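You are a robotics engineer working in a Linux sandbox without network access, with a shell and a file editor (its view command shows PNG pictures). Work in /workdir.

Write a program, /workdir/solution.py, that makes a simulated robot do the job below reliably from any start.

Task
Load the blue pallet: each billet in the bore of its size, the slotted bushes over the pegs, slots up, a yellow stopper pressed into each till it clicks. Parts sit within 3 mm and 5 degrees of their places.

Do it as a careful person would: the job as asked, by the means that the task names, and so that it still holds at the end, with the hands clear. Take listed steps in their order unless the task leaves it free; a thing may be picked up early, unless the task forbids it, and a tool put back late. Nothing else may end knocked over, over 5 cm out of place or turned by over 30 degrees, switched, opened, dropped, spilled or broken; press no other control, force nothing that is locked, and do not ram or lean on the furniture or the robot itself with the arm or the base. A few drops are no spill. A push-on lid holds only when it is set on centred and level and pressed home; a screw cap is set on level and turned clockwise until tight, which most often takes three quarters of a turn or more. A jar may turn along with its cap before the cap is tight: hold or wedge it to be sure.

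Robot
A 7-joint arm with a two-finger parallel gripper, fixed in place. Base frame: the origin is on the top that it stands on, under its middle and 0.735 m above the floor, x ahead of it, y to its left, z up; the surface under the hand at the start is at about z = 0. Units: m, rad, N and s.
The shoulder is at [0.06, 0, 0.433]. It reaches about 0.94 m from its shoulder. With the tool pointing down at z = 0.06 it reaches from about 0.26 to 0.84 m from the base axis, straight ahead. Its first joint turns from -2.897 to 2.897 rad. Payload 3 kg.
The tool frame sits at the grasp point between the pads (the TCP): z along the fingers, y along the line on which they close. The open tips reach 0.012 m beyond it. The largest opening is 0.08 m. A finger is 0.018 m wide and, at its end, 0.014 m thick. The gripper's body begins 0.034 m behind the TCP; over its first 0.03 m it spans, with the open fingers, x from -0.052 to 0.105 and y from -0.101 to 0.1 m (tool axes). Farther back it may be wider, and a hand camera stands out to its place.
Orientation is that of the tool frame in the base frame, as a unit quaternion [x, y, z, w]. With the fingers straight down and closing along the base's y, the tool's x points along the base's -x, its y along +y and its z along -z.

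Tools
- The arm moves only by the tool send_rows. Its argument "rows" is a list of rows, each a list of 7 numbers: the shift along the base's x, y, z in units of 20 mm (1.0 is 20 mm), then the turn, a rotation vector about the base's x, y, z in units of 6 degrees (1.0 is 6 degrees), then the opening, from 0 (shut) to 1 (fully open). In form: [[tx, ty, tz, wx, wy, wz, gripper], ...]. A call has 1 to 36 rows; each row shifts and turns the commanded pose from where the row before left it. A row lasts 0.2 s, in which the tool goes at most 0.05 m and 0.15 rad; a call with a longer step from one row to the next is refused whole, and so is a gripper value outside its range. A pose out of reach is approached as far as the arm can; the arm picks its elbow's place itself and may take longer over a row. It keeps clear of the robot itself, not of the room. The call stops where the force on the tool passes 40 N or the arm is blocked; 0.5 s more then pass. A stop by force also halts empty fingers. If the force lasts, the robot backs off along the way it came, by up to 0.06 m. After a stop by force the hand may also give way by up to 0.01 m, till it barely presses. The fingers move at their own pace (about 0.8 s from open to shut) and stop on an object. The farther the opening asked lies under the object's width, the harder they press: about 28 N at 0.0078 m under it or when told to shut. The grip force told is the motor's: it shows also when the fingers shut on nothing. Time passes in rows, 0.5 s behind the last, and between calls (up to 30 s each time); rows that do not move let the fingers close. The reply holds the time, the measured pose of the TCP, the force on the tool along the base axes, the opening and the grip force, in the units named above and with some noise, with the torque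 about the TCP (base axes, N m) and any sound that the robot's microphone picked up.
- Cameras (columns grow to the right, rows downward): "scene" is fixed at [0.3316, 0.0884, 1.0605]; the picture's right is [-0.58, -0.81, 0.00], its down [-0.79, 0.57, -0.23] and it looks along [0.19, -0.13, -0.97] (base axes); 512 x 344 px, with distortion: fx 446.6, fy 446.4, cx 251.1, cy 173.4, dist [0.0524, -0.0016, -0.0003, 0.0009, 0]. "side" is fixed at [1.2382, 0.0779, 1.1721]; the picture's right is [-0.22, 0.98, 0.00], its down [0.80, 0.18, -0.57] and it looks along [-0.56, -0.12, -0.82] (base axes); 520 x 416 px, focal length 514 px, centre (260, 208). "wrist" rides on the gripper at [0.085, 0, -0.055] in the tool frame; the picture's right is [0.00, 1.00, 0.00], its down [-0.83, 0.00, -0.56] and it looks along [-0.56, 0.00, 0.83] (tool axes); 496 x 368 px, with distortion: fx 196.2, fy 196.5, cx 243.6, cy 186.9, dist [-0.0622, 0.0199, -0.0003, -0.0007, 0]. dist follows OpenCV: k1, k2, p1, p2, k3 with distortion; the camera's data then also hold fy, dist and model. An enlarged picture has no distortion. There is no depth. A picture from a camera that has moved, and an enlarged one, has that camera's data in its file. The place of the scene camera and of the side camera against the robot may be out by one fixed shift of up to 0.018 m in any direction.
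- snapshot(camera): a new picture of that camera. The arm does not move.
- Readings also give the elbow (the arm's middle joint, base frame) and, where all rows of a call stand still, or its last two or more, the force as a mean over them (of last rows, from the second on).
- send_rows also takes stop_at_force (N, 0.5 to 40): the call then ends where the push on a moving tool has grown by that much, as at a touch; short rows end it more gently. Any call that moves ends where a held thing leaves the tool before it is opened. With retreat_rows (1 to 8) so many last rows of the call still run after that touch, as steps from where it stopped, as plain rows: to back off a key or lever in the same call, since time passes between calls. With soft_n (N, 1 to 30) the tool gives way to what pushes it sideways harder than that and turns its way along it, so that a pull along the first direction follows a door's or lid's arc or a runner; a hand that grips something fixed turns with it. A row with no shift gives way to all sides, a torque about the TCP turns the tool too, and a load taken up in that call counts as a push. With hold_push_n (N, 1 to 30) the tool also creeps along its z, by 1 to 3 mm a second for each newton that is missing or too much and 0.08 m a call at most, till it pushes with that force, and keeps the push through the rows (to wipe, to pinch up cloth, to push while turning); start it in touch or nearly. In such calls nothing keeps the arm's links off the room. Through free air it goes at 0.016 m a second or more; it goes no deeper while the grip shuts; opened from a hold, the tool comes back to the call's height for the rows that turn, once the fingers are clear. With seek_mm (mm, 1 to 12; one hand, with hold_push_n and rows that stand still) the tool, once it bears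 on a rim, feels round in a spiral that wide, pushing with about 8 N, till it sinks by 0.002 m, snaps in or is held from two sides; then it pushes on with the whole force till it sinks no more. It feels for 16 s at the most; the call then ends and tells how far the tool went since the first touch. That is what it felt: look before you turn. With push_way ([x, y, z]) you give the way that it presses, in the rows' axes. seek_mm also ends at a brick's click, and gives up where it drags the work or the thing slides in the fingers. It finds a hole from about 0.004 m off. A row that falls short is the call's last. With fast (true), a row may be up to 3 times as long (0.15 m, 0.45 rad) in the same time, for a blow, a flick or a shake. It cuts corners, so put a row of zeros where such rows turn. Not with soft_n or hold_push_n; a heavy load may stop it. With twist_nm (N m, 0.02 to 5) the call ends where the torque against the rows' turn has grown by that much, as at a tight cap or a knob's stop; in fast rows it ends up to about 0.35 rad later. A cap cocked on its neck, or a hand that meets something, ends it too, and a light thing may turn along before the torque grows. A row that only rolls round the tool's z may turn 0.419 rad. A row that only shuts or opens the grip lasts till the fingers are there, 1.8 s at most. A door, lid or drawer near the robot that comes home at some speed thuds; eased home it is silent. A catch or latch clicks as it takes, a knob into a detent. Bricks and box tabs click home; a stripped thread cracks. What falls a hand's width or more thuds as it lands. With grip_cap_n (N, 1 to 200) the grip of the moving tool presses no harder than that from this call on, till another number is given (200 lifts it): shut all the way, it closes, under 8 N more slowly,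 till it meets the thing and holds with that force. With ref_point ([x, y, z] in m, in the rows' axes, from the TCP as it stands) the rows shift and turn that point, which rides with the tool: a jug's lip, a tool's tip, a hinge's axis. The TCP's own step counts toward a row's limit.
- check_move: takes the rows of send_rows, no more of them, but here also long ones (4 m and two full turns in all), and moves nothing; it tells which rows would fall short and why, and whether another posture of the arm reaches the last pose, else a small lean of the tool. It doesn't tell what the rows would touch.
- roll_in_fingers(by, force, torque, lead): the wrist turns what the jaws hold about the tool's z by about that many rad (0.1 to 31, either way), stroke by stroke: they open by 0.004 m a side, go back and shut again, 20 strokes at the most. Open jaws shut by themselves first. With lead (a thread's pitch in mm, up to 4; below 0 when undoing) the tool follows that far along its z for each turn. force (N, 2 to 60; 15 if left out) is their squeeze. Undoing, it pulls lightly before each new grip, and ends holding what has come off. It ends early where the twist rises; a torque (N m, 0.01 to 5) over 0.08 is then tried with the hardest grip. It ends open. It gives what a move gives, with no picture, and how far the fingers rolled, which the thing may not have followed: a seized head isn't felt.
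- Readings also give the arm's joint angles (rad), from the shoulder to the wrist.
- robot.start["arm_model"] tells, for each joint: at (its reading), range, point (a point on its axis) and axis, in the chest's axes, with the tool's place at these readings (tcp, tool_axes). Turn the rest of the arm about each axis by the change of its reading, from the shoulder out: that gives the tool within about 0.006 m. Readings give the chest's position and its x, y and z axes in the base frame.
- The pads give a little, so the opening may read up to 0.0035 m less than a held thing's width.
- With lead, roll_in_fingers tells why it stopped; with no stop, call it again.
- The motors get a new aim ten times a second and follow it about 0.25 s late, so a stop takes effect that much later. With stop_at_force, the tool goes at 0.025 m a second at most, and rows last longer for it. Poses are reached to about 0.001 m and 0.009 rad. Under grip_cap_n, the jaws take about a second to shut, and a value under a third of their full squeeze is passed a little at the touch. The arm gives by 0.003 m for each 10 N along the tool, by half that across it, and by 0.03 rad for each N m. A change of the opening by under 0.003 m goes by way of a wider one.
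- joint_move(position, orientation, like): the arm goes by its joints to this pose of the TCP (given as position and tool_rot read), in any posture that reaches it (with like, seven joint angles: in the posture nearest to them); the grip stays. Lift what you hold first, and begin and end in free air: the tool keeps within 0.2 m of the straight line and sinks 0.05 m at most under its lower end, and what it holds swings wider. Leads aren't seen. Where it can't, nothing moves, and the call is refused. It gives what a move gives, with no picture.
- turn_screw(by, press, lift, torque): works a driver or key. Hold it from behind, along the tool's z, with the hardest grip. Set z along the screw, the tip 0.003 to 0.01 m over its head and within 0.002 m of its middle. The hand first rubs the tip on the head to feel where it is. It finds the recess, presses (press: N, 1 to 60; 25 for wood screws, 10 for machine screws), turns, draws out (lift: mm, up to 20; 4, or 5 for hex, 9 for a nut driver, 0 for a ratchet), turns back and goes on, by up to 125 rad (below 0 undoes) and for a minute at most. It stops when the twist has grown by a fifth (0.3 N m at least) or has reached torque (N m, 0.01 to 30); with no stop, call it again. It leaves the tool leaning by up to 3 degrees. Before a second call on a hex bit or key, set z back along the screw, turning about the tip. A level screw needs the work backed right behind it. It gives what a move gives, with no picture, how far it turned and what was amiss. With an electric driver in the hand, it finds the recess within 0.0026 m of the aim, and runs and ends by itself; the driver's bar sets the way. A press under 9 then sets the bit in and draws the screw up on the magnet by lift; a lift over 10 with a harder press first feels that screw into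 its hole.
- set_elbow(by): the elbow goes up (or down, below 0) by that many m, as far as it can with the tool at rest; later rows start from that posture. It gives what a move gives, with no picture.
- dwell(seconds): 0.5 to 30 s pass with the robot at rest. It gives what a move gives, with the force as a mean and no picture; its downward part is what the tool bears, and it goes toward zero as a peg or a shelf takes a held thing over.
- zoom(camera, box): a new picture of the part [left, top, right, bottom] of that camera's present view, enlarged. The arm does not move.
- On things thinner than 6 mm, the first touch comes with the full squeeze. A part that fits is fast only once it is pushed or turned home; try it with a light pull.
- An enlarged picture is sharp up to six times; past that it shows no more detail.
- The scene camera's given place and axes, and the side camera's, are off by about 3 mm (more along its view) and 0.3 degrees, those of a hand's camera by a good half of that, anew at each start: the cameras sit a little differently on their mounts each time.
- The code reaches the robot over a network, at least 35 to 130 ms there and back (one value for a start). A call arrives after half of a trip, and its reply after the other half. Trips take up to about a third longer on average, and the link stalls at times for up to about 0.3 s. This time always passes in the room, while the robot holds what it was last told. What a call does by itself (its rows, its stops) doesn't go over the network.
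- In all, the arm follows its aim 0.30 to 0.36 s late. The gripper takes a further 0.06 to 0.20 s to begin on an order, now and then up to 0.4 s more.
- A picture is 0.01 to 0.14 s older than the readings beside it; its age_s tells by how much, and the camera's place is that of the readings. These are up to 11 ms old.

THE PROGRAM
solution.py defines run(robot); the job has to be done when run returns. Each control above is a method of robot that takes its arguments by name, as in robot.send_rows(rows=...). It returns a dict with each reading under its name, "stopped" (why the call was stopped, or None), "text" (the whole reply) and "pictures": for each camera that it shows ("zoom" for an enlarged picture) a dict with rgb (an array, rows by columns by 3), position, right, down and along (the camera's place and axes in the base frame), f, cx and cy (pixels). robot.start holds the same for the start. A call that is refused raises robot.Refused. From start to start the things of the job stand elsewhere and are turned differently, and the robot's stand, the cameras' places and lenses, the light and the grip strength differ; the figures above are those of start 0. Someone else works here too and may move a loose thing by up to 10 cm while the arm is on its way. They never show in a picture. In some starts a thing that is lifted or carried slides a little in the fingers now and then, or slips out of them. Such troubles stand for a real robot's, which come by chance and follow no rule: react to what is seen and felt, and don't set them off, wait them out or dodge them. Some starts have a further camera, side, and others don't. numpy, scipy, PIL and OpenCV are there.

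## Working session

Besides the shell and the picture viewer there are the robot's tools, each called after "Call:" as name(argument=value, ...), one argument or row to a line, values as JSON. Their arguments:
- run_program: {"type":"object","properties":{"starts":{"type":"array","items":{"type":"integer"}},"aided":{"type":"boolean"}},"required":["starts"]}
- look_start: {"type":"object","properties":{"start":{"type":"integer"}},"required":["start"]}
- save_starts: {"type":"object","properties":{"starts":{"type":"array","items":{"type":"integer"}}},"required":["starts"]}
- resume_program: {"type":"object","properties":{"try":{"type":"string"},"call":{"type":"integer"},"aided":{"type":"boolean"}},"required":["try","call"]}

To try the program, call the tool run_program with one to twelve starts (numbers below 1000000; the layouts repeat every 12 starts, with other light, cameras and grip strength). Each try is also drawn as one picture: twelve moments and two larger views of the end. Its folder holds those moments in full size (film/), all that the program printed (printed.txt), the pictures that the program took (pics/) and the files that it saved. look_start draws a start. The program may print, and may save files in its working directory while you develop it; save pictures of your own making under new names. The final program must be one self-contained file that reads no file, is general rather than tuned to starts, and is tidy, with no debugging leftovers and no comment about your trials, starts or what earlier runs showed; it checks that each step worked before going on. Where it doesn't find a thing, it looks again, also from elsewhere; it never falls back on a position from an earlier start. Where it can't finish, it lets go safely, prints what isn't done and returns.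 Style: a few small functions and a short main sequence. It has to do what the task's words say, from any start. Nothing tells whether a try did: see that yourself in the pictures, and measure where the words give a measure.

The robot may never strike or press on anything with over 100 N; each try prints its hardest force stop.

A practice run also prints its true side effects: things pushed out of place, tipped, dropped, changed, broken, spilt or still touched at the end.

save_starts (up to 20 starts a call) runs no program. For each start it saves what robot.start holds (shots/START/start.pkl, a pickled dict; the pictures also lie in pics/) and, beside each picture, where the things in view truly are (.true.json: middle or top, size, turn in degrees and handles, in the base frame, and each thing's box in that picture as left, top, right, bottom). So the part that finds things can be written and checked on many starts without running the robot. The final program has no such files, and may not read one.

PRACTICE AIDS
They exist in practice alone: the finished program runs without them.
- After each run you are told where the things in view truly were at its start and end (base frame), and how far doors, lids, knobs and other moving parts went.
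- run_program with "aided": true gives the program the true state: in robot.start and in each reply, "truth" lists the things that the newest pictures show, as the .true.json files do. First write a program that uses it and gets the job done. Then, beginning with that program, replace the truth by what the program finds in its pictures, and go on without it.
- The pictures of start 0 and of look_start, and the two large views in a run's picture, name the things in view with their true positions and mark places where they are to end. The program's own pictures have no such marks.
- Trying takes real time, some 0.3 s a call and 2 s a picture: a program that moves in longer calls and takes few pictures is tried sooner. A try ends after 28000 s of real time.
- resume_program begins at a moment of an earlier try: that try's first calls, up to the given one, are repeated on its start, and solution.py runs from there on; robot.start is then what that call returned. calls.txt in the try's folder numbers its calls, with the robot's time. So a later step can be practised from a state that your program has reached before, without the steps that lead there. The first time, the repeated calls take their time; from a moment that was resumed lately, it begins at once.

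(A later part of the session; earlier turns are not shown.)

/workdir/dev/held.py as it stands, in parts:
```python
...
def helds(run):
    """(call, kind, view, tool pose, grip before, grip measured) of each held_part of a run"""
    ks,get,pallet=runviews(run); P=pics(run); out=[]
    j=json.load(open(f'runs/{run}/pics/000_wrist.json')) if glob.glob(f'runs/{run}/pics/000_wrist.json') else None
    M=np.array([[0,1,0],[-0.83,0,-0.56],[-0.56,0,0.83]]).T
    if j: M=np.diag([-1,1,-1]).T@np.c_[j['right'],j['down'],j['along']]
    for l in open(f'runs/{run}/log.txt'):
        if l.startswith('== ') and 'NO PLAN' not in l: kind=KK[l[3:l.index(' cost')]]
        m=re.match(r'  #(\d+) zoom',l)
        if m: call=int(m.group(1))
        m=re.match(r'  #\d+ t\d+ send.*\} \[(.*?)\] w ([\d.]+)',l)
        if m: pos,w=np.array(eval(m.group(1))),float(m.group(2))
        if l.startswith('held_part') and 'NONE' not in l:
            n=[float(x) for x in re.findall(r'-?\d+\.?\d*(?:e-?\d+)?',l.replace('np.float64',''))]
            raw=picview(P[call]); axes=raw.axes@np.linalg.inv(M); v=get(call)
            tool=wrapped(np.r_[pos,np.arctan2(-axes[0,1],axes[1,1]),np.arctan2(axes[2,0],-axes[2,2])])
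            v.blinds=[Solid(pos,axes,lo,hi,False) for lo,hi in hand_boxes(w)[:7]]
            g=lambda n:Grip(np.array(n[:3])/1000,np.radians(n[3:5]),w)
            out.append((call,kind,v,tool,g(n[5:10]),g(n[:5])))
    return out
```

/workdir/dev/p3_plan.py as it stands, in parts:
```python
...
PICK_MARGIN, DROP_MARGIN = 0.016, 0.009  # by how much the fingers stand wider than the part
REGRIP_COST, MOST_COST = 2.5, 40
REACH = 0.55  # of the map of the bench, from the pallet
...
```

```bash
cd /workdir; sed -i 's/REGRIP_COST, MOST_COST = 2.5, 40/REGRIP_COST, MOST_COST = 2.5, 55/' dev/p3_plan.py; sed -n '108,140p' runs/022_start118/log.txt | grep -v "^refine" | sed 's/array//g; s/np.float64//g' | cut -c1-240; echo; sed -n '408,422p;471,493p' runs/022_start121/log.txt | sed 's/array//g; s/np.float64//g' | cut -c1-200
```

```text
  #70 t124 send 7 {'soft_n': 20, 'stop_at_force': 6} [0.6896, -0.1749, 0.0382] w 0.0457 F [0.2, -0.6, -0.2] J [0.2, 1.1, -0.5, 1.6, 0.7, 0.6, 0.1]  
  #71 t126 send 1 {} [0.6895, -0.1749, 0.0382] w 0.0294 F [0.1, 0.2, 1.0] J [0.2, 1.1, -0.5, 1.6, 0.7, 0.6, 0.1]  
best_route ('z', [58, 58, 58, 75, 75, 75, 75, 75, 75, 58, 58, 58, 58, 91, 91, 91, 91, 91, 91, 91, 91, 91, 91, 91], 'strain 0.71') (0.5s)
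  #72 t132 send 27 {} [0.4714, 0.0051, 0.0917] w 0.0293 F [0.1, -0.6, -3.1] J [0.5, 0.5, -0.3, 2.5, 1.0, 0.2, 0.1]  
  #73 zoom [126, 125, 361, 300]
held_part ('grip [-4.   0.2 36.5] [  0.  -23.6]', 'was', 'grip [ 0.  0. 38.] [0. 0.]', 0.55, '') (0.4s)
best_route ('z', [94, 94, 89], 'strain 1.00') (0.6s)
  #74 t136 send 8 {} [0.4681, 0.0088, 0.0899] w 0.0288 F [0.3, 0.0, -2.8] J [0.3, 0.7, 0.1, 2.6, 1.0, -0.5, 0.1]  
  #75 zoom [125, 113, 361, 288]
held_part NONE (0.4s)
track_pallet (True, ([ 0.4402, -0.0251,  0.0003,  0.0033,  0.    ]), 0.68) (0.0s)
  #76 t138 send 6 {'soft_n': 20, 'stop_at_force': 6} [0.4686, 0.0087, 0.0831] w 0.0288 F [0.0, 0.3, -1.4] J [0.3, 0.7, 0.1, 2.6, 1.0, -0.5, 0.1]  STOP stopped in row 4: the force on the tool changed by as much as was asked; the commanded po
best_route ('z', [89, 89, 89, 89, 89, 89, 89, 89, 89, 89, 56, 56, 56, 56], 'strain 1.00') (0.5s)
  #77 t143 send 17 {} [0.6511, -0.0042, 0.0571] w 0.0288 F [0.8, 0.8, -2.7] J [0.8, 1.1, -0.6, 2.0, 1.1, 0.2, 0.2]  
  #78 zoom [126, 119, 362, 294]
held_part ('grip [-5.5 -0.3 36.1] [  0.  -35.2]', 'was', 'grip [-4.   0.2 36.5] [  0.  -23.6]', 0.5, '') (0.4s)
best_route ('z', [59, 59, 56], 'strain 0.93') (0.5s)
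  #79 t146 send 6 {} [0.6499, -0.003, 0.0566] w 0.0288 F [0.2, -0.2, -2.8] J [0.9, 1.2, -0.6, 2.0, 1.2, -0.1, 0.3]  
  #80 zoom [126, 115, 362, 290]
held_part NONE (0.4s)
  #81 t147 send 5 {'soft_n': 20, 'stop_at_force': 6} [0.6502, -0.0033, 0.0521] w 0.0288 F [-0.2, -0.6, -1.1] J [0.9, 1.2, -0.6, 2.0, 1.2, -0.1, 0.3]  STOP stopped in row 4: the force on the tool changed by as much as was asked; the commande
!! Looking again: the hand didn't get to where it should
  #82 t148 send 12 {'stop_at_force': 5} [0.6505, -0.0031, 0.052] w 0.029 F [-0.4, -0.3, -1.7] J [0.9, 1.2, -0.6, 2.0, 1.2, -0.1, 0.3]  STOP stopped in row 2: the force on the tool changed by as much as was asked; the commanded pose now lies
  #83 t149 send 1 {} [0.6505, -0.003, 0.052] w 0.038 F [-0.4, 0.2, 0.2] J [0.9, 1.2, -0.6, 2.0, 1.2, -0.1, 0.3]  
  #84 t151 send 5 {} [0.6259, 0.0222, 0.1009] w 0.038 F [-0.2, -0.2, 0.0] J [1.1, 1.1, -0.7, 2.1, 1.2, 0.0, 0.3]  
  #85 t153 send 4 {} [0.6262, 0.0214, 0.1602] w 0.038 F [-0.6, 0.0, -0.5] J [1.2, 1.0, -0.9, 2.2, 1.1, 0.1, 0.4]  

== stopper cost 35.92 [ 0.3346 -0.548   0.0169  2.2122  1.98  ] grip [-7.3  0.   9.3] [ 285.  -113.4] [ 0.2973 -0.5724  0.0167 -3.3927  1.98  ] STAGE (6.2s)
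best_route ('z', [160, 160, 160, 160, 79], 'strain 0.50') (1.4s)
  #212 t418 send 26 {} [0.3288, -0.5397, 0.0787] w 0.0409 F [-0.1, 0.6, -1.0] J [-1.1, 0.8, -0.0, 1.9, 0.0, 0.4, -2.0]  
  #213 zoom [157, 123, 334, 254]
refine st [ 0.7  0.1 -0.  27.2  0. ] 0.80/49  
refine st [-3.2  0.1 -0.  27.9  0. ] 0.80/49  
refine st [-1.2 -3.3 -0.  30.   0. ] 0.80/49  
refine st [  0.9  -2.4   0.  -33.5   0. ] 0.54/17  
refine st [  2.8   0.4   0.  -71.1   0. ] 0.58/22  
refine st [1.3 1.8 0.  9.8 0. ] 0.60/24  
refine st [-1.3  3.5 -0.  22.2  0. ] 0.81/49  
  #214 t422 send 7 {'soft_n': 20, 'stop_at_force': 6} [0.328, -0.5386, 0.0203] w 0.0409 F [0.3, 0.2, 0.3] J [-1.1, 0.9, -0.0, 1.9, 0.0, 0.4, -2.0]  
  #215 t423 send 1 {} [0.328, -0.5386, 0.0203] w 0.0271 F [-1.0, 0.2, -0.3] J [-1.1, 0.9, -0.0, 1.9, 0.0, 0.4, -2.0]  
!! Looking again: the fingers missed the stopper
  #216 t424 send 6 {'stop_at_force': 5} [0.3283, -0.5389, 0.0199] w 0.0271 F [-0.1, -0.4, 0.0] J [-1.1, 0.9, -0.0, 1.9, 0.0, 0.4, -2.0]  STOP stopped in row 2: the force on the tool changed by as much
== stopper cost 31.04 [ 0.335  -0.5474  0.0171  2.2657  1.98  ] grip [-5.9  1.4  7.3] [150.  -93.4] [ 0.2973 -0.5724  0.0171 -3.3927  1.98  ] STAGE (18.6s)
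best_route ('z', [360, 326, 291, 256, 222, 187, 160, 76], 'strain 0.85') (0.6s)
  #259 t502 send 18 {} [0.3328, -0.5613, 0.0764] w 0.0408 F [0.0, 0.6, -1.1] J [-1.0, 1.0, -0.1, 1.5, 0.2, 1.0, 0.1]  
  #260 zoom [154, 122, 330, 253]
refine st [ 0.2  0.  -0.  -8.9  0. ] 0.73/41  
refine st [-3.8  0.1 -0.  -6.8  0. ] 0.73/41  
refine st [-1.8 -3.4 -0.  -7.2  0. ] 0.73/41  
refine st [ 0.7 -1.4  0.  -0.3  0. ] 0.49/11  
refine st [  4.   -0.   -0.  -13.2   0. ] 0.73/41  
refine st [  2.1   3.4  -0.  -10.5   0. ] 0.73/41  
refine st [-1.8  3.5 -0.  -9.9  0. ] 0.73/41  
  #261 t505 send 9 {'soft_n': 20, 'stop_at_force': 6} [0.3287, -0.5409, 0.0205] w 0.0408 F [-0.1, 0.2, -0.4] J [-1.0, 1.0, -0.1, 1.5, 0.2, 0.9, 0.1]  
  #262 t506 send 1 {} [0.3287, -0.5409, 0.0205] w 0.0229 F [-1.1, -0.7, 0.0] J [-1.0, 1.0, -0.1, 1.5, 0.2, 0.9, 0.1]  
best_route ('z', [39, 47, 47, 47, 39], 'strain 0.64') (0.6s)
  #263 t510 send 11 {} [0.2875, -0.5719, 0.0398] w 0.0225 F [0.0, -0.4, 0.6] J [-1.0, 1.0, -0.1, 1.5, -0.0, 0.9, -0.4]  
  #264 zoom [139, 190, 374, 365]
held_part ('grip [-7.  -0.4  6.7] [150. -94.]', 'was', 'grip [-5.9  1.4  7.3] [150.  -93.4]', 0.73, '') (0.1s)
  #265 t512 send 5 {'soft_n': 20, 'stop_at_force': 6} [0.2891, -0.5696, 0.0247] w 0.0225 F [-0.7, 0.5, -0.3] J [-1.1, 1.0, -0.1, 1.5, -0.0, 0.9, -0.4]  
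  #266 t513 send 5 {'soft_n': 5, 'stop_at_force': 7} [0.2893, -0.5699, 0.0199] w 0.0225 F [-0.6, -0.3, 1.4] J [-1.0, 1.1, -0.1, 1.5, -0.0, 0.9, -0.3]  STOP stopped in row 4: the force on the tool chan
lower ('rise -0.9', False) (0.0s)
  #267 t514 send 1 {} [0.2893, -0.5699, 0.0199] w 0.0318 F [0.3, -0.3, -0.6] J [-1.0, 1.1, -0.1, 1.5, -0.0, 0.9, -0.3]  
  #268 t516 send 6 {} [0.3034, -0.5841, 0.0764] w 0.0318 F [-0.4, -0.6, 0.1] J [-1.0, 1.0, -0.1, 1.5, -0.0, 1.0, -0.3]  
next_plan 
```

```bash
cd /workdir; ls; ls dev runs | head -120; wc -l dev/p*.py; cat dev/build.sh
```

```text
dev
pics
runs
shots
solution.py
start0
dev:
a.png
b.png
ba.py
ba2.py
bench.py
build.sh
collect.py
ed.py
exp1.py
exp2.py
exp3.py
held.py
lay.py
lib.py
lib0.py
lib1.py
load.py
lst.py
m_scene0.png
m_scene1.png
m_side0.png
m_side1.png
m_wrist0.png
m_wrist1.png
meas.py
mont.py
old1
old2
old3
p1_model.py
p2_vision.py
p3_plan.py
p4_arm.py
p5_job.py
p8_inject.py
p9_debug.py
rect.py
show.sh
t1.py
t10.py
t10b.py
t11.py
t12.py
t13.py
t14.py
t15.py
t16.py
t17.py
t18.py
t19.py
t2.py
t20.py
t21.py
t22.py
t23.py
t24.py
t25.py
t26.py
t27.py
t28.py
t29.py
t3.py
t30.py
t31.py
t32.py
t33.py
t34.py
t35.py
t36.py
t37.py
t38.py
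t4.py
t5.py
t6.py
t7.py
t8.py
t9.py
tile.py

runs:
002_start3
003_start2
004_start2
005_start10
006_start2
007_start11
007_start2
007_start4
008_start2
009_start2
010_start2
011_start0
011_start1
011_start10
011_start3
011_start6
011_start9
012_start1
013_start0
013_start1
013_start2
013_start3
013_start4
013_start5
014_start2
015_start2
016_start7
016_start8
016_start9
017_start10
017_start2
017_start3
017_start5
017_start6
017_start8
018_start12
018_start13
018_start14
018_start15
  225 dev/p1_model.py
  317 dev/p2_vision.py
  343 dev/p3_plan.py
  118 dev/p4_arm.py
  334 dev/p5_job.py
   26 dev/p8_inject.py
   72 dev/p9_debug.py
 1435 total
#!/bin/bash
cd /workdir
if [ "$1" = final ]; then cat dev/p[1-5]_*.py > solution.py; elif [ "$1" = inject ]; then cat dev/p[1-5]_*.py dev/p8_inject.py dev/p9_debug.py > solution.py; else cat dev/p[1-5]_*.py dev/p9_debug.py > solution.py; fi
python3 -c "import ast;ast.parse(open('solution.py').read())" && wc -l solution.py
```

```bash
cd /workdir; cat dev/p1_model.py dev/p2_vision.py
```

```text
"""Load the blue pallet: billets into their bores, bushes over the pegs, a stopper into each bush.

Things are found by fitting the edges of simple solids to pictures of the hand camera, which is
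first calibrated on the pallet. A pose is [x, y, z, yaw, tilt]: a turn about the vertical, then one
about the level y axis. It gives the TCP for the tool and the middle of the foot for a part.
"""
from collections import namedtuple
from contextlib import suppress
from dataclasses import dataclass, field, replace
from functools import cached_property, lru_cache
from itertools import product

import cv2
import numpy as np
from scipy import ndimage
from scipy.sparse import csr_matrix
from scipy.sparse.csgraph import dijkstra
from scipy.spatial import Delaunay
from scipy.spatial.transform import Rotation

# ---------------------------------------------------------------- shapes

# stack: coaxial cylinders, as (radius, bottom, top); rings: further round edges, as (radius, height);
# rests: the tilts in which the part can come to rest; tip: where the fingertips end on the upright part;
# holds: where a fallen part may be gripped; lean: the most that the hand may be tilted while it seats the part.
Kind = namedtuple("Kind", "name stack rings rests tip holds lean")
BILLETS = [Kind(f"{mm} mm billet", ((mm / 2000, 0, 0.05),), (), (0, np.pi / 2), 0.026, (0.04, 0.025), 0.65)
           for mm in (20, 25, 30, 35)]
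BUSH = Kind("slotted bush", ((0.015, 0, 0.05),), ((0.0103, 0.05), (0.015, 0.042), (0.015, 0.039), (0.0103, 0)),
            (0, np.pi / 2), 0.026, (0.04, 0.025), 0.65)
STOPPER = Kind("stopper", ((0.009, 0, 0.009), (0.013, 0.009, 0.012), (0.007, 0.012, 0.025)), (),
               (0, 1.13, np.pi / 2, 1.98, np.pi), 0.014, (0.0105, 0.015), 0.4)
PEG = Kind("peg", ((0.0095, 0, 0.0225),), ((0.0077, 0.024),), (0,), 0, (), 0)

PLATE = np.array([0.13, 0.065, 0.028])  # half length, half width and height of the pallet
COLUMNS = (-0.093, -0.031, 0.031, 0.093)
BORE_ROW, PEG_ROW, BORE_MOUTH = 0.030, -0.033, 0.0018

# place: where the foot ends, on the pallet; depth: how far the part sinks in on its way there.
Seat = namedtuple("Seat", "kind place depth")
SEATS = ([Seat(kind, (x, BORE_ROW, 0.008), 0.020) for kind, x in zip(BILLETS, COLUMNS)]
         + [Seat(BUSH, (x, PEG_ROW, 0.028), 0.024) for x in COLUMNS]
         + [Seat(STOPPER, (x, PEG_ROW, 0.069), 0.009) for x in COLUMNS])

CAMERA_PLACE = np.array([0.085, 0, -0.055])  # in the tool frame
SIGHT_LINE = np.array([-0.27, 0, 0.963])  # from the camera, just clear of the fingers
SHOULDER = np.array([0.06, 0, 0.433])
UP = np.array([0.0, 0.0, 1.0])

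Part = namedtuple("Part", "kind pose")
Solid = namedtuple("Solid", "origin axes low high round")  # a box, or the cylinder along z within it


def axes_of(pose, flip=0.0):
    cy, sy, ct, st = np.cos(pose[3]), np.sin(pose[3]), np.cos(pose[4] + flip), np.sin(pose[4] + flip)
    return np.array([[cy * ct, -sy, cy * st], [sy * ct, cy, sy * st], [-st, 0, ct]])


def tool_axes(pose):
    """At no tilt the fingers point straight down; a positive tilt raises the camera."""
    return axes_of(pose, np.pi)


def placed(pose, local, tilt=0.0):
    """The pose at a point that is given in the frame of another pose, and tilted against it."""
    return np.r_[pose[:3] + axes_of(pose) @ local, pose[3], pose[4] + tilt]


def backed(pose, gap):
    return placed(pose, UP * gap)


def lifted(pose, rise):
    return pose + (0, 0, rise, 0, 0)


def turned(pose, yaw):
    return np.r_[pose[:3], yaw, pose[4]]


def middle(part):
    return placed(part.pose, UP * part.kind.stack[-1][2] / 2)[:3]


def upright(part):
    return abs(part.pose[4]) < 0.1


def lies(part):
    """Whether a part lies or leans, rather than stands on one of its ends."""
    return abs(np.sin(part.pose[4])) > 0.1


def same_place(part, other):
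    return np.linalg.norm(middle(part) - middle(other)) < 0.005


def underside(part):
    """The height of the lowest point of a part."""
    cos, sin = np.cos(part.pose[4]), abs(np.sin(part.pose[4]))
    return part.pose[2] + min(z * cos - r * sin for r, *ends in part.kind.stack for z in ends)


def rested(kind, point, yaw, tilt):
    """A part that rests on a level surface with its middle over a point of it."""
    part = Part(kind, np.r_[0, 0, 0, yaw, tilt])
    return Part(kind, np.r_[np.subtract(point[:3], (*middle(part)[:2], underside(part))), yaw, tilt])


def azimuth(point):
    return np.arctan2(point[1] - SHOULDER[1], point[0] - SHOULDER[0])


def wrapped(pose):
    """The same pose, with its yaw given within the turn that the arm's last joint covers."""
    lowest = azimuth(pose) - 0.75 * np.pi
    return turned(pose, lowest + (pose[3] - lowest) % (2 * np.pi))


def part_solids(part):
    return [Solid(part.pose[:3], axes_of(part.pose), np.array([-r, -r, z0]), np.array([r, r, z1]), True)
            for r, z0, z1 in part.kind.stack]


def plate_solid(pallet):
    return Solid(pallet[:3], axes_of(pallet), PLATE * (-1, -1, 0), PLATE, False)


def hand_boxes(opening):
    """Fingertips, fingers, palm, side box, camera, its stalk and the wrist, in the tool frame."""
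    h = opening / 2
    fingers = [((-0.009, h, -0.011), (0.009, h + 0.0145, 0.012)),
               ((-0.0105, h + 0.006, -0.023), (0.0105, h + 0.021, -0.011)),
               ((-0.0105, h + 0.008, -0.036), (0.0105, h + 0.027, -0.023))]
    fingers += [((lo[0], -hi[1], lo[2]), (hi[0], -lo[1], hi[2])) for lo, hi in fingers]
    body = [((-0.022, -0.101, -0.065), (0.022, 0.101, -0.034)), ((-0.031, -0.104, -0.115), (0.031, 0.104, -0.065)),
            ((-0.052, -0.022, -0.088), (-0.022, 0.022, -0.04)), ((0.072, -0.016, -0.08), (0.107, 0.016, -0.04)),
            ((0.03, -0.006, -0.105), (0.08, 0.006, -0.068)), ((-0.045, -0.085, -0.165), (0.05, 0.05, -0.115)),
            ((-0.05, -0.05, -0.24), (0.05, 0.05, -0.165))]
    return [(np.array(lo), np.array(hi)) for lo, hi in fingers + body]


def distance(solid, points):
    """The gap from points to a solid, along the axis of the solid on which it is largest."""
    local = (points - solid.origin) @ solid.axes
    gaps = np.maximum(solid.low - local, local - solid.high)
    across = np.hypot(local[..., 0], local[..., 1]) - solid.high[0] if solid.round else gaps[..., :2].max(-1)
    return np.maximum(across, gaps[..., 2])


def ray_span(solid, starts, ways, grow=0.0):
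    """How far along each ray it enters and leaves the solid; it misses where the first is larger."""
    p, d = (starts - solid.origin) @ solid.axes, ways @ solid.axes + 1e-12
    t0, t1 = (solid.low - grow - p) / d, (solid.high + grow - p) / d
    enter, leave = np.minimum(t0, t1).max(-1), np.maximum(t0, t1).min(-1)
    if solid.round:
        p, d = p[..., :2], d[..., :2]
        nearest = -(p * d).sum(-1) / (d * d).sum(-1)
        room = (solid.high[0] + grow) ** 2 - ((p + nearest[..., None] * d) ** 2).sum(-1)
        half = np.sign(room) * np.sqrt(np.abs(room) / (d * d).sum(-1))
        enter, leave = np.maximum(enter, nearest - half), np.minimum(leave, nearest + half)
    return enter, leave


def unhidden(points, eye, solids):
    spans = [ray_span(solid, points, eye - points, -0.0002) for solid in solids]
    return np.all([(enter > leave) | (leave < 0) for enter, leave in spans], 0)


def level_at(pallet, point):
    """The height of the surface under a point: the pallet's top or the bench."""
    return pallet[2] + PLATE[2] * (distance(plate_solid(pallet), np.r_[point[:2], pallet[2]]) < 0.002)


def ring(radius, centre):
    """Points and tangents, 2 mm apart, of a level circle."""
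    a = np.linspace(0, 2 * np.pi, int(radius * 3142), endpoint=False)
    return np.c_[radius * np.cos(a), radius * np.sin(a), 0 * a] + centre, np.c_[-np.sin(a), np.cos(a), 0 * a]


def line(start, end, spacing=0.002):
    way = np.subtract(end, start)
    count = max(1, int(np.linalg.norm(way) / spacing))
    share = (np.arange(count)[:, None] + 0.5) / count
    return start + share * way, np.tile(way / np.linalg.norm(way), (count, 1))


def joined(curves, pose=np.zeros(5)):
    points, tangents = (np.vstack(column) @ axes_of(pose).T for column in zip(*curves))
    return points + pose[:3], tangents


def part_edges(part, eye):
    """The rims of a part and its sides as they are seen from a point."""
    x, y, _ = (eye - part.pose[:3]) @ axes_of(part.pose)
    curves = [ring(r, UP * z) for r, z in part.kind.rings]
    for r, z0, z1 in part.kind.stack:
        curves += [ring(r, UP * z0), ring(r, UP * z1)]
        if np.hypot(x, y) > r:
            for a in np.arctan2(y, x) + np.arccos(r / np.hypot(x, y)) * np.array([-1, 1]):
                side = r * np.array([np.cos(a), np.sin(a), 0])
                curves.append(line(side + UP * z0, side + UP * z1))
    return joined(curves, part.pose)


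def pallet_parts(pallet, filled):
    """What stands on the pallet: the parts that are loaded and the pegs that are still bare."""
    return [Part(seat.kind if seat in filled else PEG, placed(pallet, seat.place))
            for seat in SEATS if seat in filled or seat.kind is BUSH]


def pallet_model(pallet, filled):
    """The edges of the pallet with its load, as a function of the eye, and the solids that hide them."""
    corners = PLATE * np.array([(1, 1, 1), (-1, 1, 1), (-1, -1, 1), (1, -1, 1)])
    flat = [line(corners[i - 1], corners[i], 0.003) for i in range(4)]
    flat += [ring(seat.kind.stack[0][0] + BORE_MOUTH, (*seat.place[:2], PLATE[2])) for seat in SEATS[:4]]
    parts = pallet_parts(pallet, filled)
    solids = [plate_solid(pallet)] + [solid for part in parts for solid in part_solids(part)]
    return lambda eye: joined([joined(flat, pallet)] + [part_edges(part, eye) for part in parts]), solids


def part_model(part, others=()):
    return lambda eye: part_edges(part, eye), part_solids(part) + list(others)


# ---------------------------------------------------------------- vision

@dataclass
class View:
    """An undistorted picture with the camera's place and axes (right, down, along) and what hides the scene."""
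    rgb: np.ndarray
    focal: float
    centre: np.ndarray
    eye: np.ndarray
    axes: np.ndarray
    blinds: list

    @cached_property
    def smooth(self):
        return cv2.GaussianBlur(self.rgb.astype(np.float32), (0, 0), 0.8)

    @cached_property
    def slopes(self):
        return [cv2.Sobel(self.smooth, cv2.CV_32F, *order, scale=1 / 8) for order in ((1, 0), (0, 1))]

    def project(self, points):
        local = (points - self.eye) @ self.axes
        return self.centre + self.focal * local[..., :2] / np.maximum(local[..., 2:], 1e-3)

    def shows(self, points, solids=()):
        pixels = self.project(points)
        inside = ((pixels > 2) & (pixels < np.array(self.rgb.shape[1::-1]) - 3)).all(-1)
        return inside & unhidden(points, self.eye, solids)

    def sample(self, image, points, method=cv2.INTER_LINEAR):
        """The values of an image at a two-dimensional array of points."""
        return cv2.remap(image, self.project(points).astype(np.float32), None, method)


Edges = namedtuple("Edges", "points normals offsets support")


def trace(view, model, reach):
    """Look across each visible edge of a model for the picture's nearest edge that runs the same way."""
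    edges, solids = model
    points, tangents = edges(view.eye)
    seen = view.shows(points, solids + view.blinds)
    points, tangents = points[seen], tangents[seen]
    if not len(points):
        return Edges(points, points, np.zeros(0), np.zeros(0))
    normals = np.cross(points - view.eye, tangents)
    normals /= np.linalg.norm(normals, axis=1, keepdims=True)
    way = view.project(points + 1e-4 * tangents) - view.project(points)
    wx, wy = (way / np.linalg.norm(way, axis=1, keepdims=True)).T[..., None, None]
    steps = np.linspace(-reach, reach, 21)
    gx, gy = (view.sample(g, points[:, None] + steps[:, None] * normals[:, None]) for g in view.slopes)
    across, along = ((gx * wy - gy * wx) ** 2).mean(-1), ((gx * wx + gy * wy) ** 2).mean(-1)
    match = (across - 3 * along) / (across + along + 2.0)
    best = (match * across ** 0.25 * (1 - 0.6 * (steps / reach) ** 2)).argmax(1)
    return Edges(points, normals, steps[best], np.maximum(match[np.arange(len(best)), best], 0))


def support(views, model, reach=0.0008):
    """For each visible edge point of a model, from 0 to 1, how well the pictures bear it out."""
    return np.concatenate([trace(view, model, reach).support for view in views])


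def robust_step(slopes, edges, reach, away, spread):
    """The change of the unknowns that best lays a model on the edges found; `away` is their distance from the guess."""
    slopes = np.vstack(slopes) * spread
    offsets, strength = (np.concatenate(column) for column in zip(*[(e.offsets, e.support) for e in edges]))
    step = np.zeros(len(spread))
    for _ in range(5):
        weight = strength ** 2 / (reach ** 2 + (4 * (offsets - slopes @ step)) ** 2)
        weighted = slopes.T * weight
        step = np.linalg.solve(weighted @ slopes + np.eye(len(spread)), weighted @ offsets - away / spread)
    return step * spread


def pose_slopes(edges, pose):
    """How far each edge moves across itself with each of the five numbers of a pose."""
    lever = np.cross(edges.points - pose[:3], edges.normals)
    return np.c_[edges.normals, lever[:, 2], lever @ axes_of(pose)[:, 1]]


def fit(views, model_at, guess, spread, reaches):
    """Refine a pose; `spread` tells how far off each of its numbers may be."""
    pose, spread = guess, np.array(spread) + 1e-9
    for reach in reaches:
        edges = [trace(view, model_at(pose), reach) for view in views]
        pose = pose + robust_step([pose_slopes(e, pose) for e in edges], edges, reach, pose - guess, spread)
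    return pose


class Grid:
    """A square of the bench, cut into cells."""

    def __init__(self, centre, half, cell):
        self.cell, self.corner = cell, np.asarray(centre[:2]) - half
        steps = np.arange(0, 2 * half, cell)
        self.xy = np.stack(np.meshgrid(steps, steps, indexing="ij"), -1) + self.corner

    def points(self, z):
        return np.dstack([self.xy, np.full(self.xy.shape[:2], z)])

    def cells(self, points):
        index = np.clip(np.rint((points[..., :2] - self.corner) / self.cell), 0, len(self.xy) - 1).astype(int)
        return index[..., 0], index[..., 1]

    def peaks(self, score, count, apart):
        """The cells of the highest local maxima."""
        found = np.argwhere(score == ndimage.maximum_filter(score, int(2 * apart / self.cell)))
        return [tuple(cell) for cell in found[np.argsort(-score[tuple(found.T)])[:count]]]


def hue_share(rgb, low, high, saturation):
    """1 where a colour is saturated and its hue, in degrees, lies in a range, else 0."""
    hsv = cv2.cvtColor(rgb, cv2.COLOR_RGB2HSV)
    return (((hsv[..., 0] - low) % 360 < high - low) & (hsv[..., 1] > saturation)).astype(np.float32)


def find_pallet(view, filled=()):
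    """The pose of the pallet: the blue patch of its size whose edges fit best. None if none fits."""
    grid = Grid((0.3, 0), 0.9, 0.004)
    blue = hue_share(view.sample(view.smooth, grid.points(PLATE[2])), 195, 250, 0.2)
    window = Grid((0, 0), 0.18, grid.cell)
    yaws, scores = np.radians(np.arange(0, 180, 5)), []
    for yaw in yaws:
        beyond = (np.abs(window.points(0) @ axes_of((0, 0, 0, yaw, 0))) - PLATE)[..., :2].max(-1)
        inside, around = beyond < 0, (beyond > 0.004) & (beyond < 0.024)
        scores.append(cv2.filter2D(blue, -1, inside / inside.sum() - around / around.sum()))
    scores, best, best_quality = np.array(scores), None, 0.45
    for cell in grid.peaks(scores.max(0), 3, 0.08):
        for turn in (0, np.pi):
            guess = np.r_[grid.xy[cell], 0, yaws[scores[:, cell[0], cell[1]].argmax()] + turn, 0]
            pose = fit([view], lambda p: pallet_model(p, filled), guess, (0.01, 0.01, 0.01, 0.1, 0),
                       (0.008, 0.006, 0.004, 0.003, 0.002))
            held = support([view], pallet_model(pose, filled), 0.0015)
            if len(held) > 300 and scores.max(0)[cell] > 0.5 and held.mean() > best_quality:
                best, best_quality = pose, held.mean()
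    return best


def calibrate(views, pallet):
    """Fit the pallet together with the camera's shift and turn on its mount; the views are corrected in place."""
    spread = np.array([0.02, 0.02, 0.0003, 0.1, 1e-9] + [0.002, 0.002, 0.003] + [0.003] * 3)
    pallet, total = lifted(pallet, -pallet[2]), np.zeros(len(spread))
    for reach in (0.005, 0.003, 0.002, 0.0015, 0.001, 0.001, 0.001):
        pose = pallet + total[:5]
        edges = [trace(view, pallet_model(pose, ()), reach) for view in views]
        slopes = [np.c_[pose_slopes(e, pose), -e.normals @ v.axes, np.cross(e.normals, e.points - v.eye) @ v.axes]
                  for e, v in zip(edges, views)]
        step = robust_step(slopes, edges, reach, total, spread)
        total += step
        for view in views:
            view.eye, view.axes = nudged(view.eye, view.axes, step[5:])
    return pallet + total[:5], total[5:]


def white_balance(views, pallet):
    """The gains for red, green and blue that make the bench round the pallet grey."""
    points = ring(0.16, pallet[:3])[0]
    colours = np.vstack([view.sample(view.smooth, points[None, view.shows(points)])[0] for view in views]) + 1
    return np.median(colours.mean(1, keepdims=True) / colours, 0)


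def nudged(place, axes, change):
    """A frame after a small shift and turn along its own axes."""
    return place + axes @ change[:3], axes @ Rotation.from_rotvec(change[3:]).as_matrix()


def edge_field(views, grid, z):
    """The directions of the edges that the views agree on at a height, as doubled angles."""
    points = grid.points(z)
    total, count = np.zeros((2, *points.shape[:2]), np.float32), np.zeros(points.shape[:2], np.float32)
    for view in views:
        flat, seen = view.sample(view.smooth, points), view.shows(points)
        gy, gx = (cv2.Sobel(flat, cv2.CV_32F, *order, scale=1 / 8) for order in ((1, 0), (0, 1)))
        xx, yy, xy = (gx * gx).mean(-1), (gy * gy).mean(-1), (gx * gy).mean(-1)
        total += seen * np.array([xx - yy, 2 * xy]) / (xx + yy + 6.0)
        count += seen
    return total / np.maximum(count, 1.5)


def match_curve(directions, grid, points, tangents):
    """For each cell, how well a level curve round it lies on the edges of an edge field."""
    window, doubled = Grid((0, 0), 30 * grid.cell, grid.cell), (tangents[:, 0] + 1j * tangents[:, 1]) ** 2
    kernel = np.zeros((61, 61), complex)
    np.add.at(kernel, window.cells(points), -doubled / np.abs(doubled) / len(doubled))
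    return cv2.filter2D(directions[0], -1, kernel.real) + cv2.filter2D(directions[1], -1, kernel.imag)


def outline(part, eye, z):
    """The edges of a part that show from a point, as they fall on a level plane, round the part's middle."""
    points, tangents = part_edges(part, eye)
    seen = unhidden(points, eye, part_solids(part))
    rays, tangents = points[seen] - eye, tangents[seen]
    return eye + rays * (z - eye[2]) / rays[:, 2:] - middle(part), tangents - rays * tangents[:, 2:] / rays[:, 2:]


def standing_guesses(views, pallet, kinds):
    """Upright parts anywhere on the bench whose widest rim shows in the views."""
    grid = Grid(pallet, 0.55, 0.0015)
    fields = {top: edge_field(views, grid, pallet[2] + top) for top in {max(kind.stack)[2] for kind in kinds}}
    for kind in kinds:
        radius, _, top = max(kind.stack)
        for cell in grid.peaks(match_curve(fields[top], grid, *ring(radius, 0)), 24, 0.012):
            if level_at(pallet, grid.xy[cell]) == pallet[2]:
                yield rested(kind, (*grid.xy[cell], pallet[2]), 0, 0)


def resting_guesses(views, point, kind, tilts):
    """Poses in which a part might rest on a level surface near a point of it, by its outline in each view."""
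    grid = Grid(point, 0.07, 0.0015)
    for tilt in tilts:
        first = rested(kind, point, 0, tilt)
        yaws, z = np.radians(np.arange(0, 360 if lies(first) else 1, 12)), middle(first)[2]
        fields = [edge_field([view], grid, z) for view in views]
        scores = np.array([sum(match_curve(directions, grid, *outline(rested(kind, point, yaw, tilt), view.eye, z))
                               for view, directions in zip(views, fields)) for yaw in yaws])
        for cell in grid.peaks(scores.max(0), 4, 0.004):
            for turn in (0, np.pi) if lies(first) else (0,):
                yield rested(kind, (*grid.xy[cell], point[2]), yaws[scores[:, cell[0], cell[1]].argmax()] + turn, tilt)


def surface_colours(views, part, others, circles):
    """For each view, the colours on circles (radius, height) of a part's surface where they show."""
    points = joined([ring(radius, UP * z) for radius, z in circles], part.pose)[0]
    shown = [(view, points[view.shows(points, part_solids(part) + others + view.blinds)]) for view in views]
    return [view.sample(view.smooth, seen[None]) for view, seen in shown if len(seen) > 8]


def looks_right(views, part, others):
    """A stopper is yellow. The other parts are bright metal, with no label, paint or rust, and only a bush is hollow."""
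    def share(circles, *colour):
        return np.median([hue_share(c, *colour).mean() for c in surface_colours(views, part, others, circles)] or 0)

    radius, _, top = part.kind.stack[-1]
    if part.kind is STOPPER:
        return share(((0.004, top), (0.01, 0.012), (0.005, 0), (0.009, 0.005)), 30, 65, 0.4) > 0.6
    sides = [(radius, z) for z in np.linspace(0.1, 0.9, 9) * top]
    if share(sides, 30, 65, 0.5) > 0.06 or share(sides, -25, 32, 0.15) > 0.45:
        return False
    tops = surface_colours(views, part, others, [(s * radius, top) for s in (0.3, 0.5, 0.6, 0.7, 0.8)])
    if lies(part) or not tops:
        return True
    evenness = np.median([np.divide(*np.percentile(colours.mean(-1) + 1, (10, 90))) for colours in tops])
    return evenness < 0.8 if part.kind is BUSH else evenness > 0.55


Sighting = namedtuple("Sighting", "part support evidence")


def clearest(sightings):
    return max(sightings, key=lambda sighting: sighting.evidence)


def refine(views, part, others, reaches, rise=0.0, lean=0.0):
    """Fit a part where it rests. The evidence, unlike the mean support, grows with each edge that is seen."""
    views = [view for view in views if view.shows(middle(part))]
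    views = sorted(views, key=lambda view: np.linalg.norm(view.eye - middle(part)))[:5]
    if not views:
        return Sighting(part, 0, 0)
    spread = (0.005, 0.005, rise, 0.2 * lies(part), lean)
    part = Part(part.kind, fit(views, lambda p: part_model(Part(part.kind, p), others), part.pose, spread, reaches))
    held = support(views, part_model(part, others))
    if len(held) < 25 or not looks_right(views, part, others):
        return Sighting(part, 0, 0)
    return Sighting(part, held.mean(), (held - 0.4).sum() / len(views) ** 0.5)


def best_parts(sightings, wanted, known, least):
    """The clearest sightings, as many of each kind as are wanted and no two things in one place."""
    wanted, parts = list(wanted), []
    for part, held, _ in sorted(sightings, key=lambda sighting: -sighting.evidence):
        apart = all(np.linalg.norm(middle(part) - middle(other)) > 0.021 for other in parts + known)
        if held > least and apart and part.kind in wanted:
            wanted.remove(part.kind)
            parts.append(part)
    return parts


def even_areas(view):
    """A picture's even areas, numbered from 1."""
    slope = np.hypot(*view.slopes).max(-1) / (view.smooth.mean(-1) + 20)
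    return ndimage.label(ndimage.binary_erosion(slope < 3.5 * np.median(slope), border_value=1))[0]


def bare_masks(views, points):
    """Where each view shows bench or floor: in its wide even areas, and in lesser ones that those of others cover."""
    areas = [even_areas(view) for view in views]
    shares = [np.r_[0, np.bincount(area.ravel())[1:]] / area.size for area in areas]
    under = [view.sample(area.astype(np.float32), points, cv2.INTER_NEAREST).astype(int) for view, area in zip(views, areas)]
    bare = np.any([share[numbers] > 0.14 for share, numbers in zip(shares, under)], 0)
    for area, share, numbers in zip(areas, shares, under):
        covered = np.bincount(numbers[bare], minlength=len(share)) > 0.85 * np.bincount(numbers.flat, minlength=len(share))
        yield ndimage.binary_dilation((share > np.where(covered, 0.01, 0.14))[area], iterations=2)


def silhouettes(view, solids):
    mask = np.zeros(view.rgb.shape[:2], np.uint8)
    for origin, axes, low, high, is_round in solids:
        corners = np.array(list(product(*zip(low, high))))
        if is_round:
            corners = np.vstack([ring(high[0] + 0.006, UP * z)[0] for z in (low[2], high[2] + 0.004)])
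        pixels = np.clip(view.project(origin + corners @ axes.T), -30000, 30000)
        cv2.fillConvexPoly(mask, cv2.convexHull(pixels.astype(np.int32)), 1)
    return mask


def clutter_heights(views, grid, floor, solids):
    """How high unknown things may stand on each cell: up to where the views vote for empty space.

    A line of sight to bare bench casts many votes for that, one to a known solid one, and any other one against.
    """
    votes = [np.select([bare, silhouettes(view, solids) > 0], [30, 1], -1).astype(np.float32)
             for view, bare in zip(views, bare_masks(views, grid.points(floor)))]
    heights, covered = np.full(grid.xy.shape[:2], floor), True
    for z in floor + np.arange(0.01, 0.3, 0.01):
        covered &= sum(view.sample(image, grid.points(z)) for view, image in zip(views, votes)) <= 0
        heights[covered] = z + 0.005
    return heights
```

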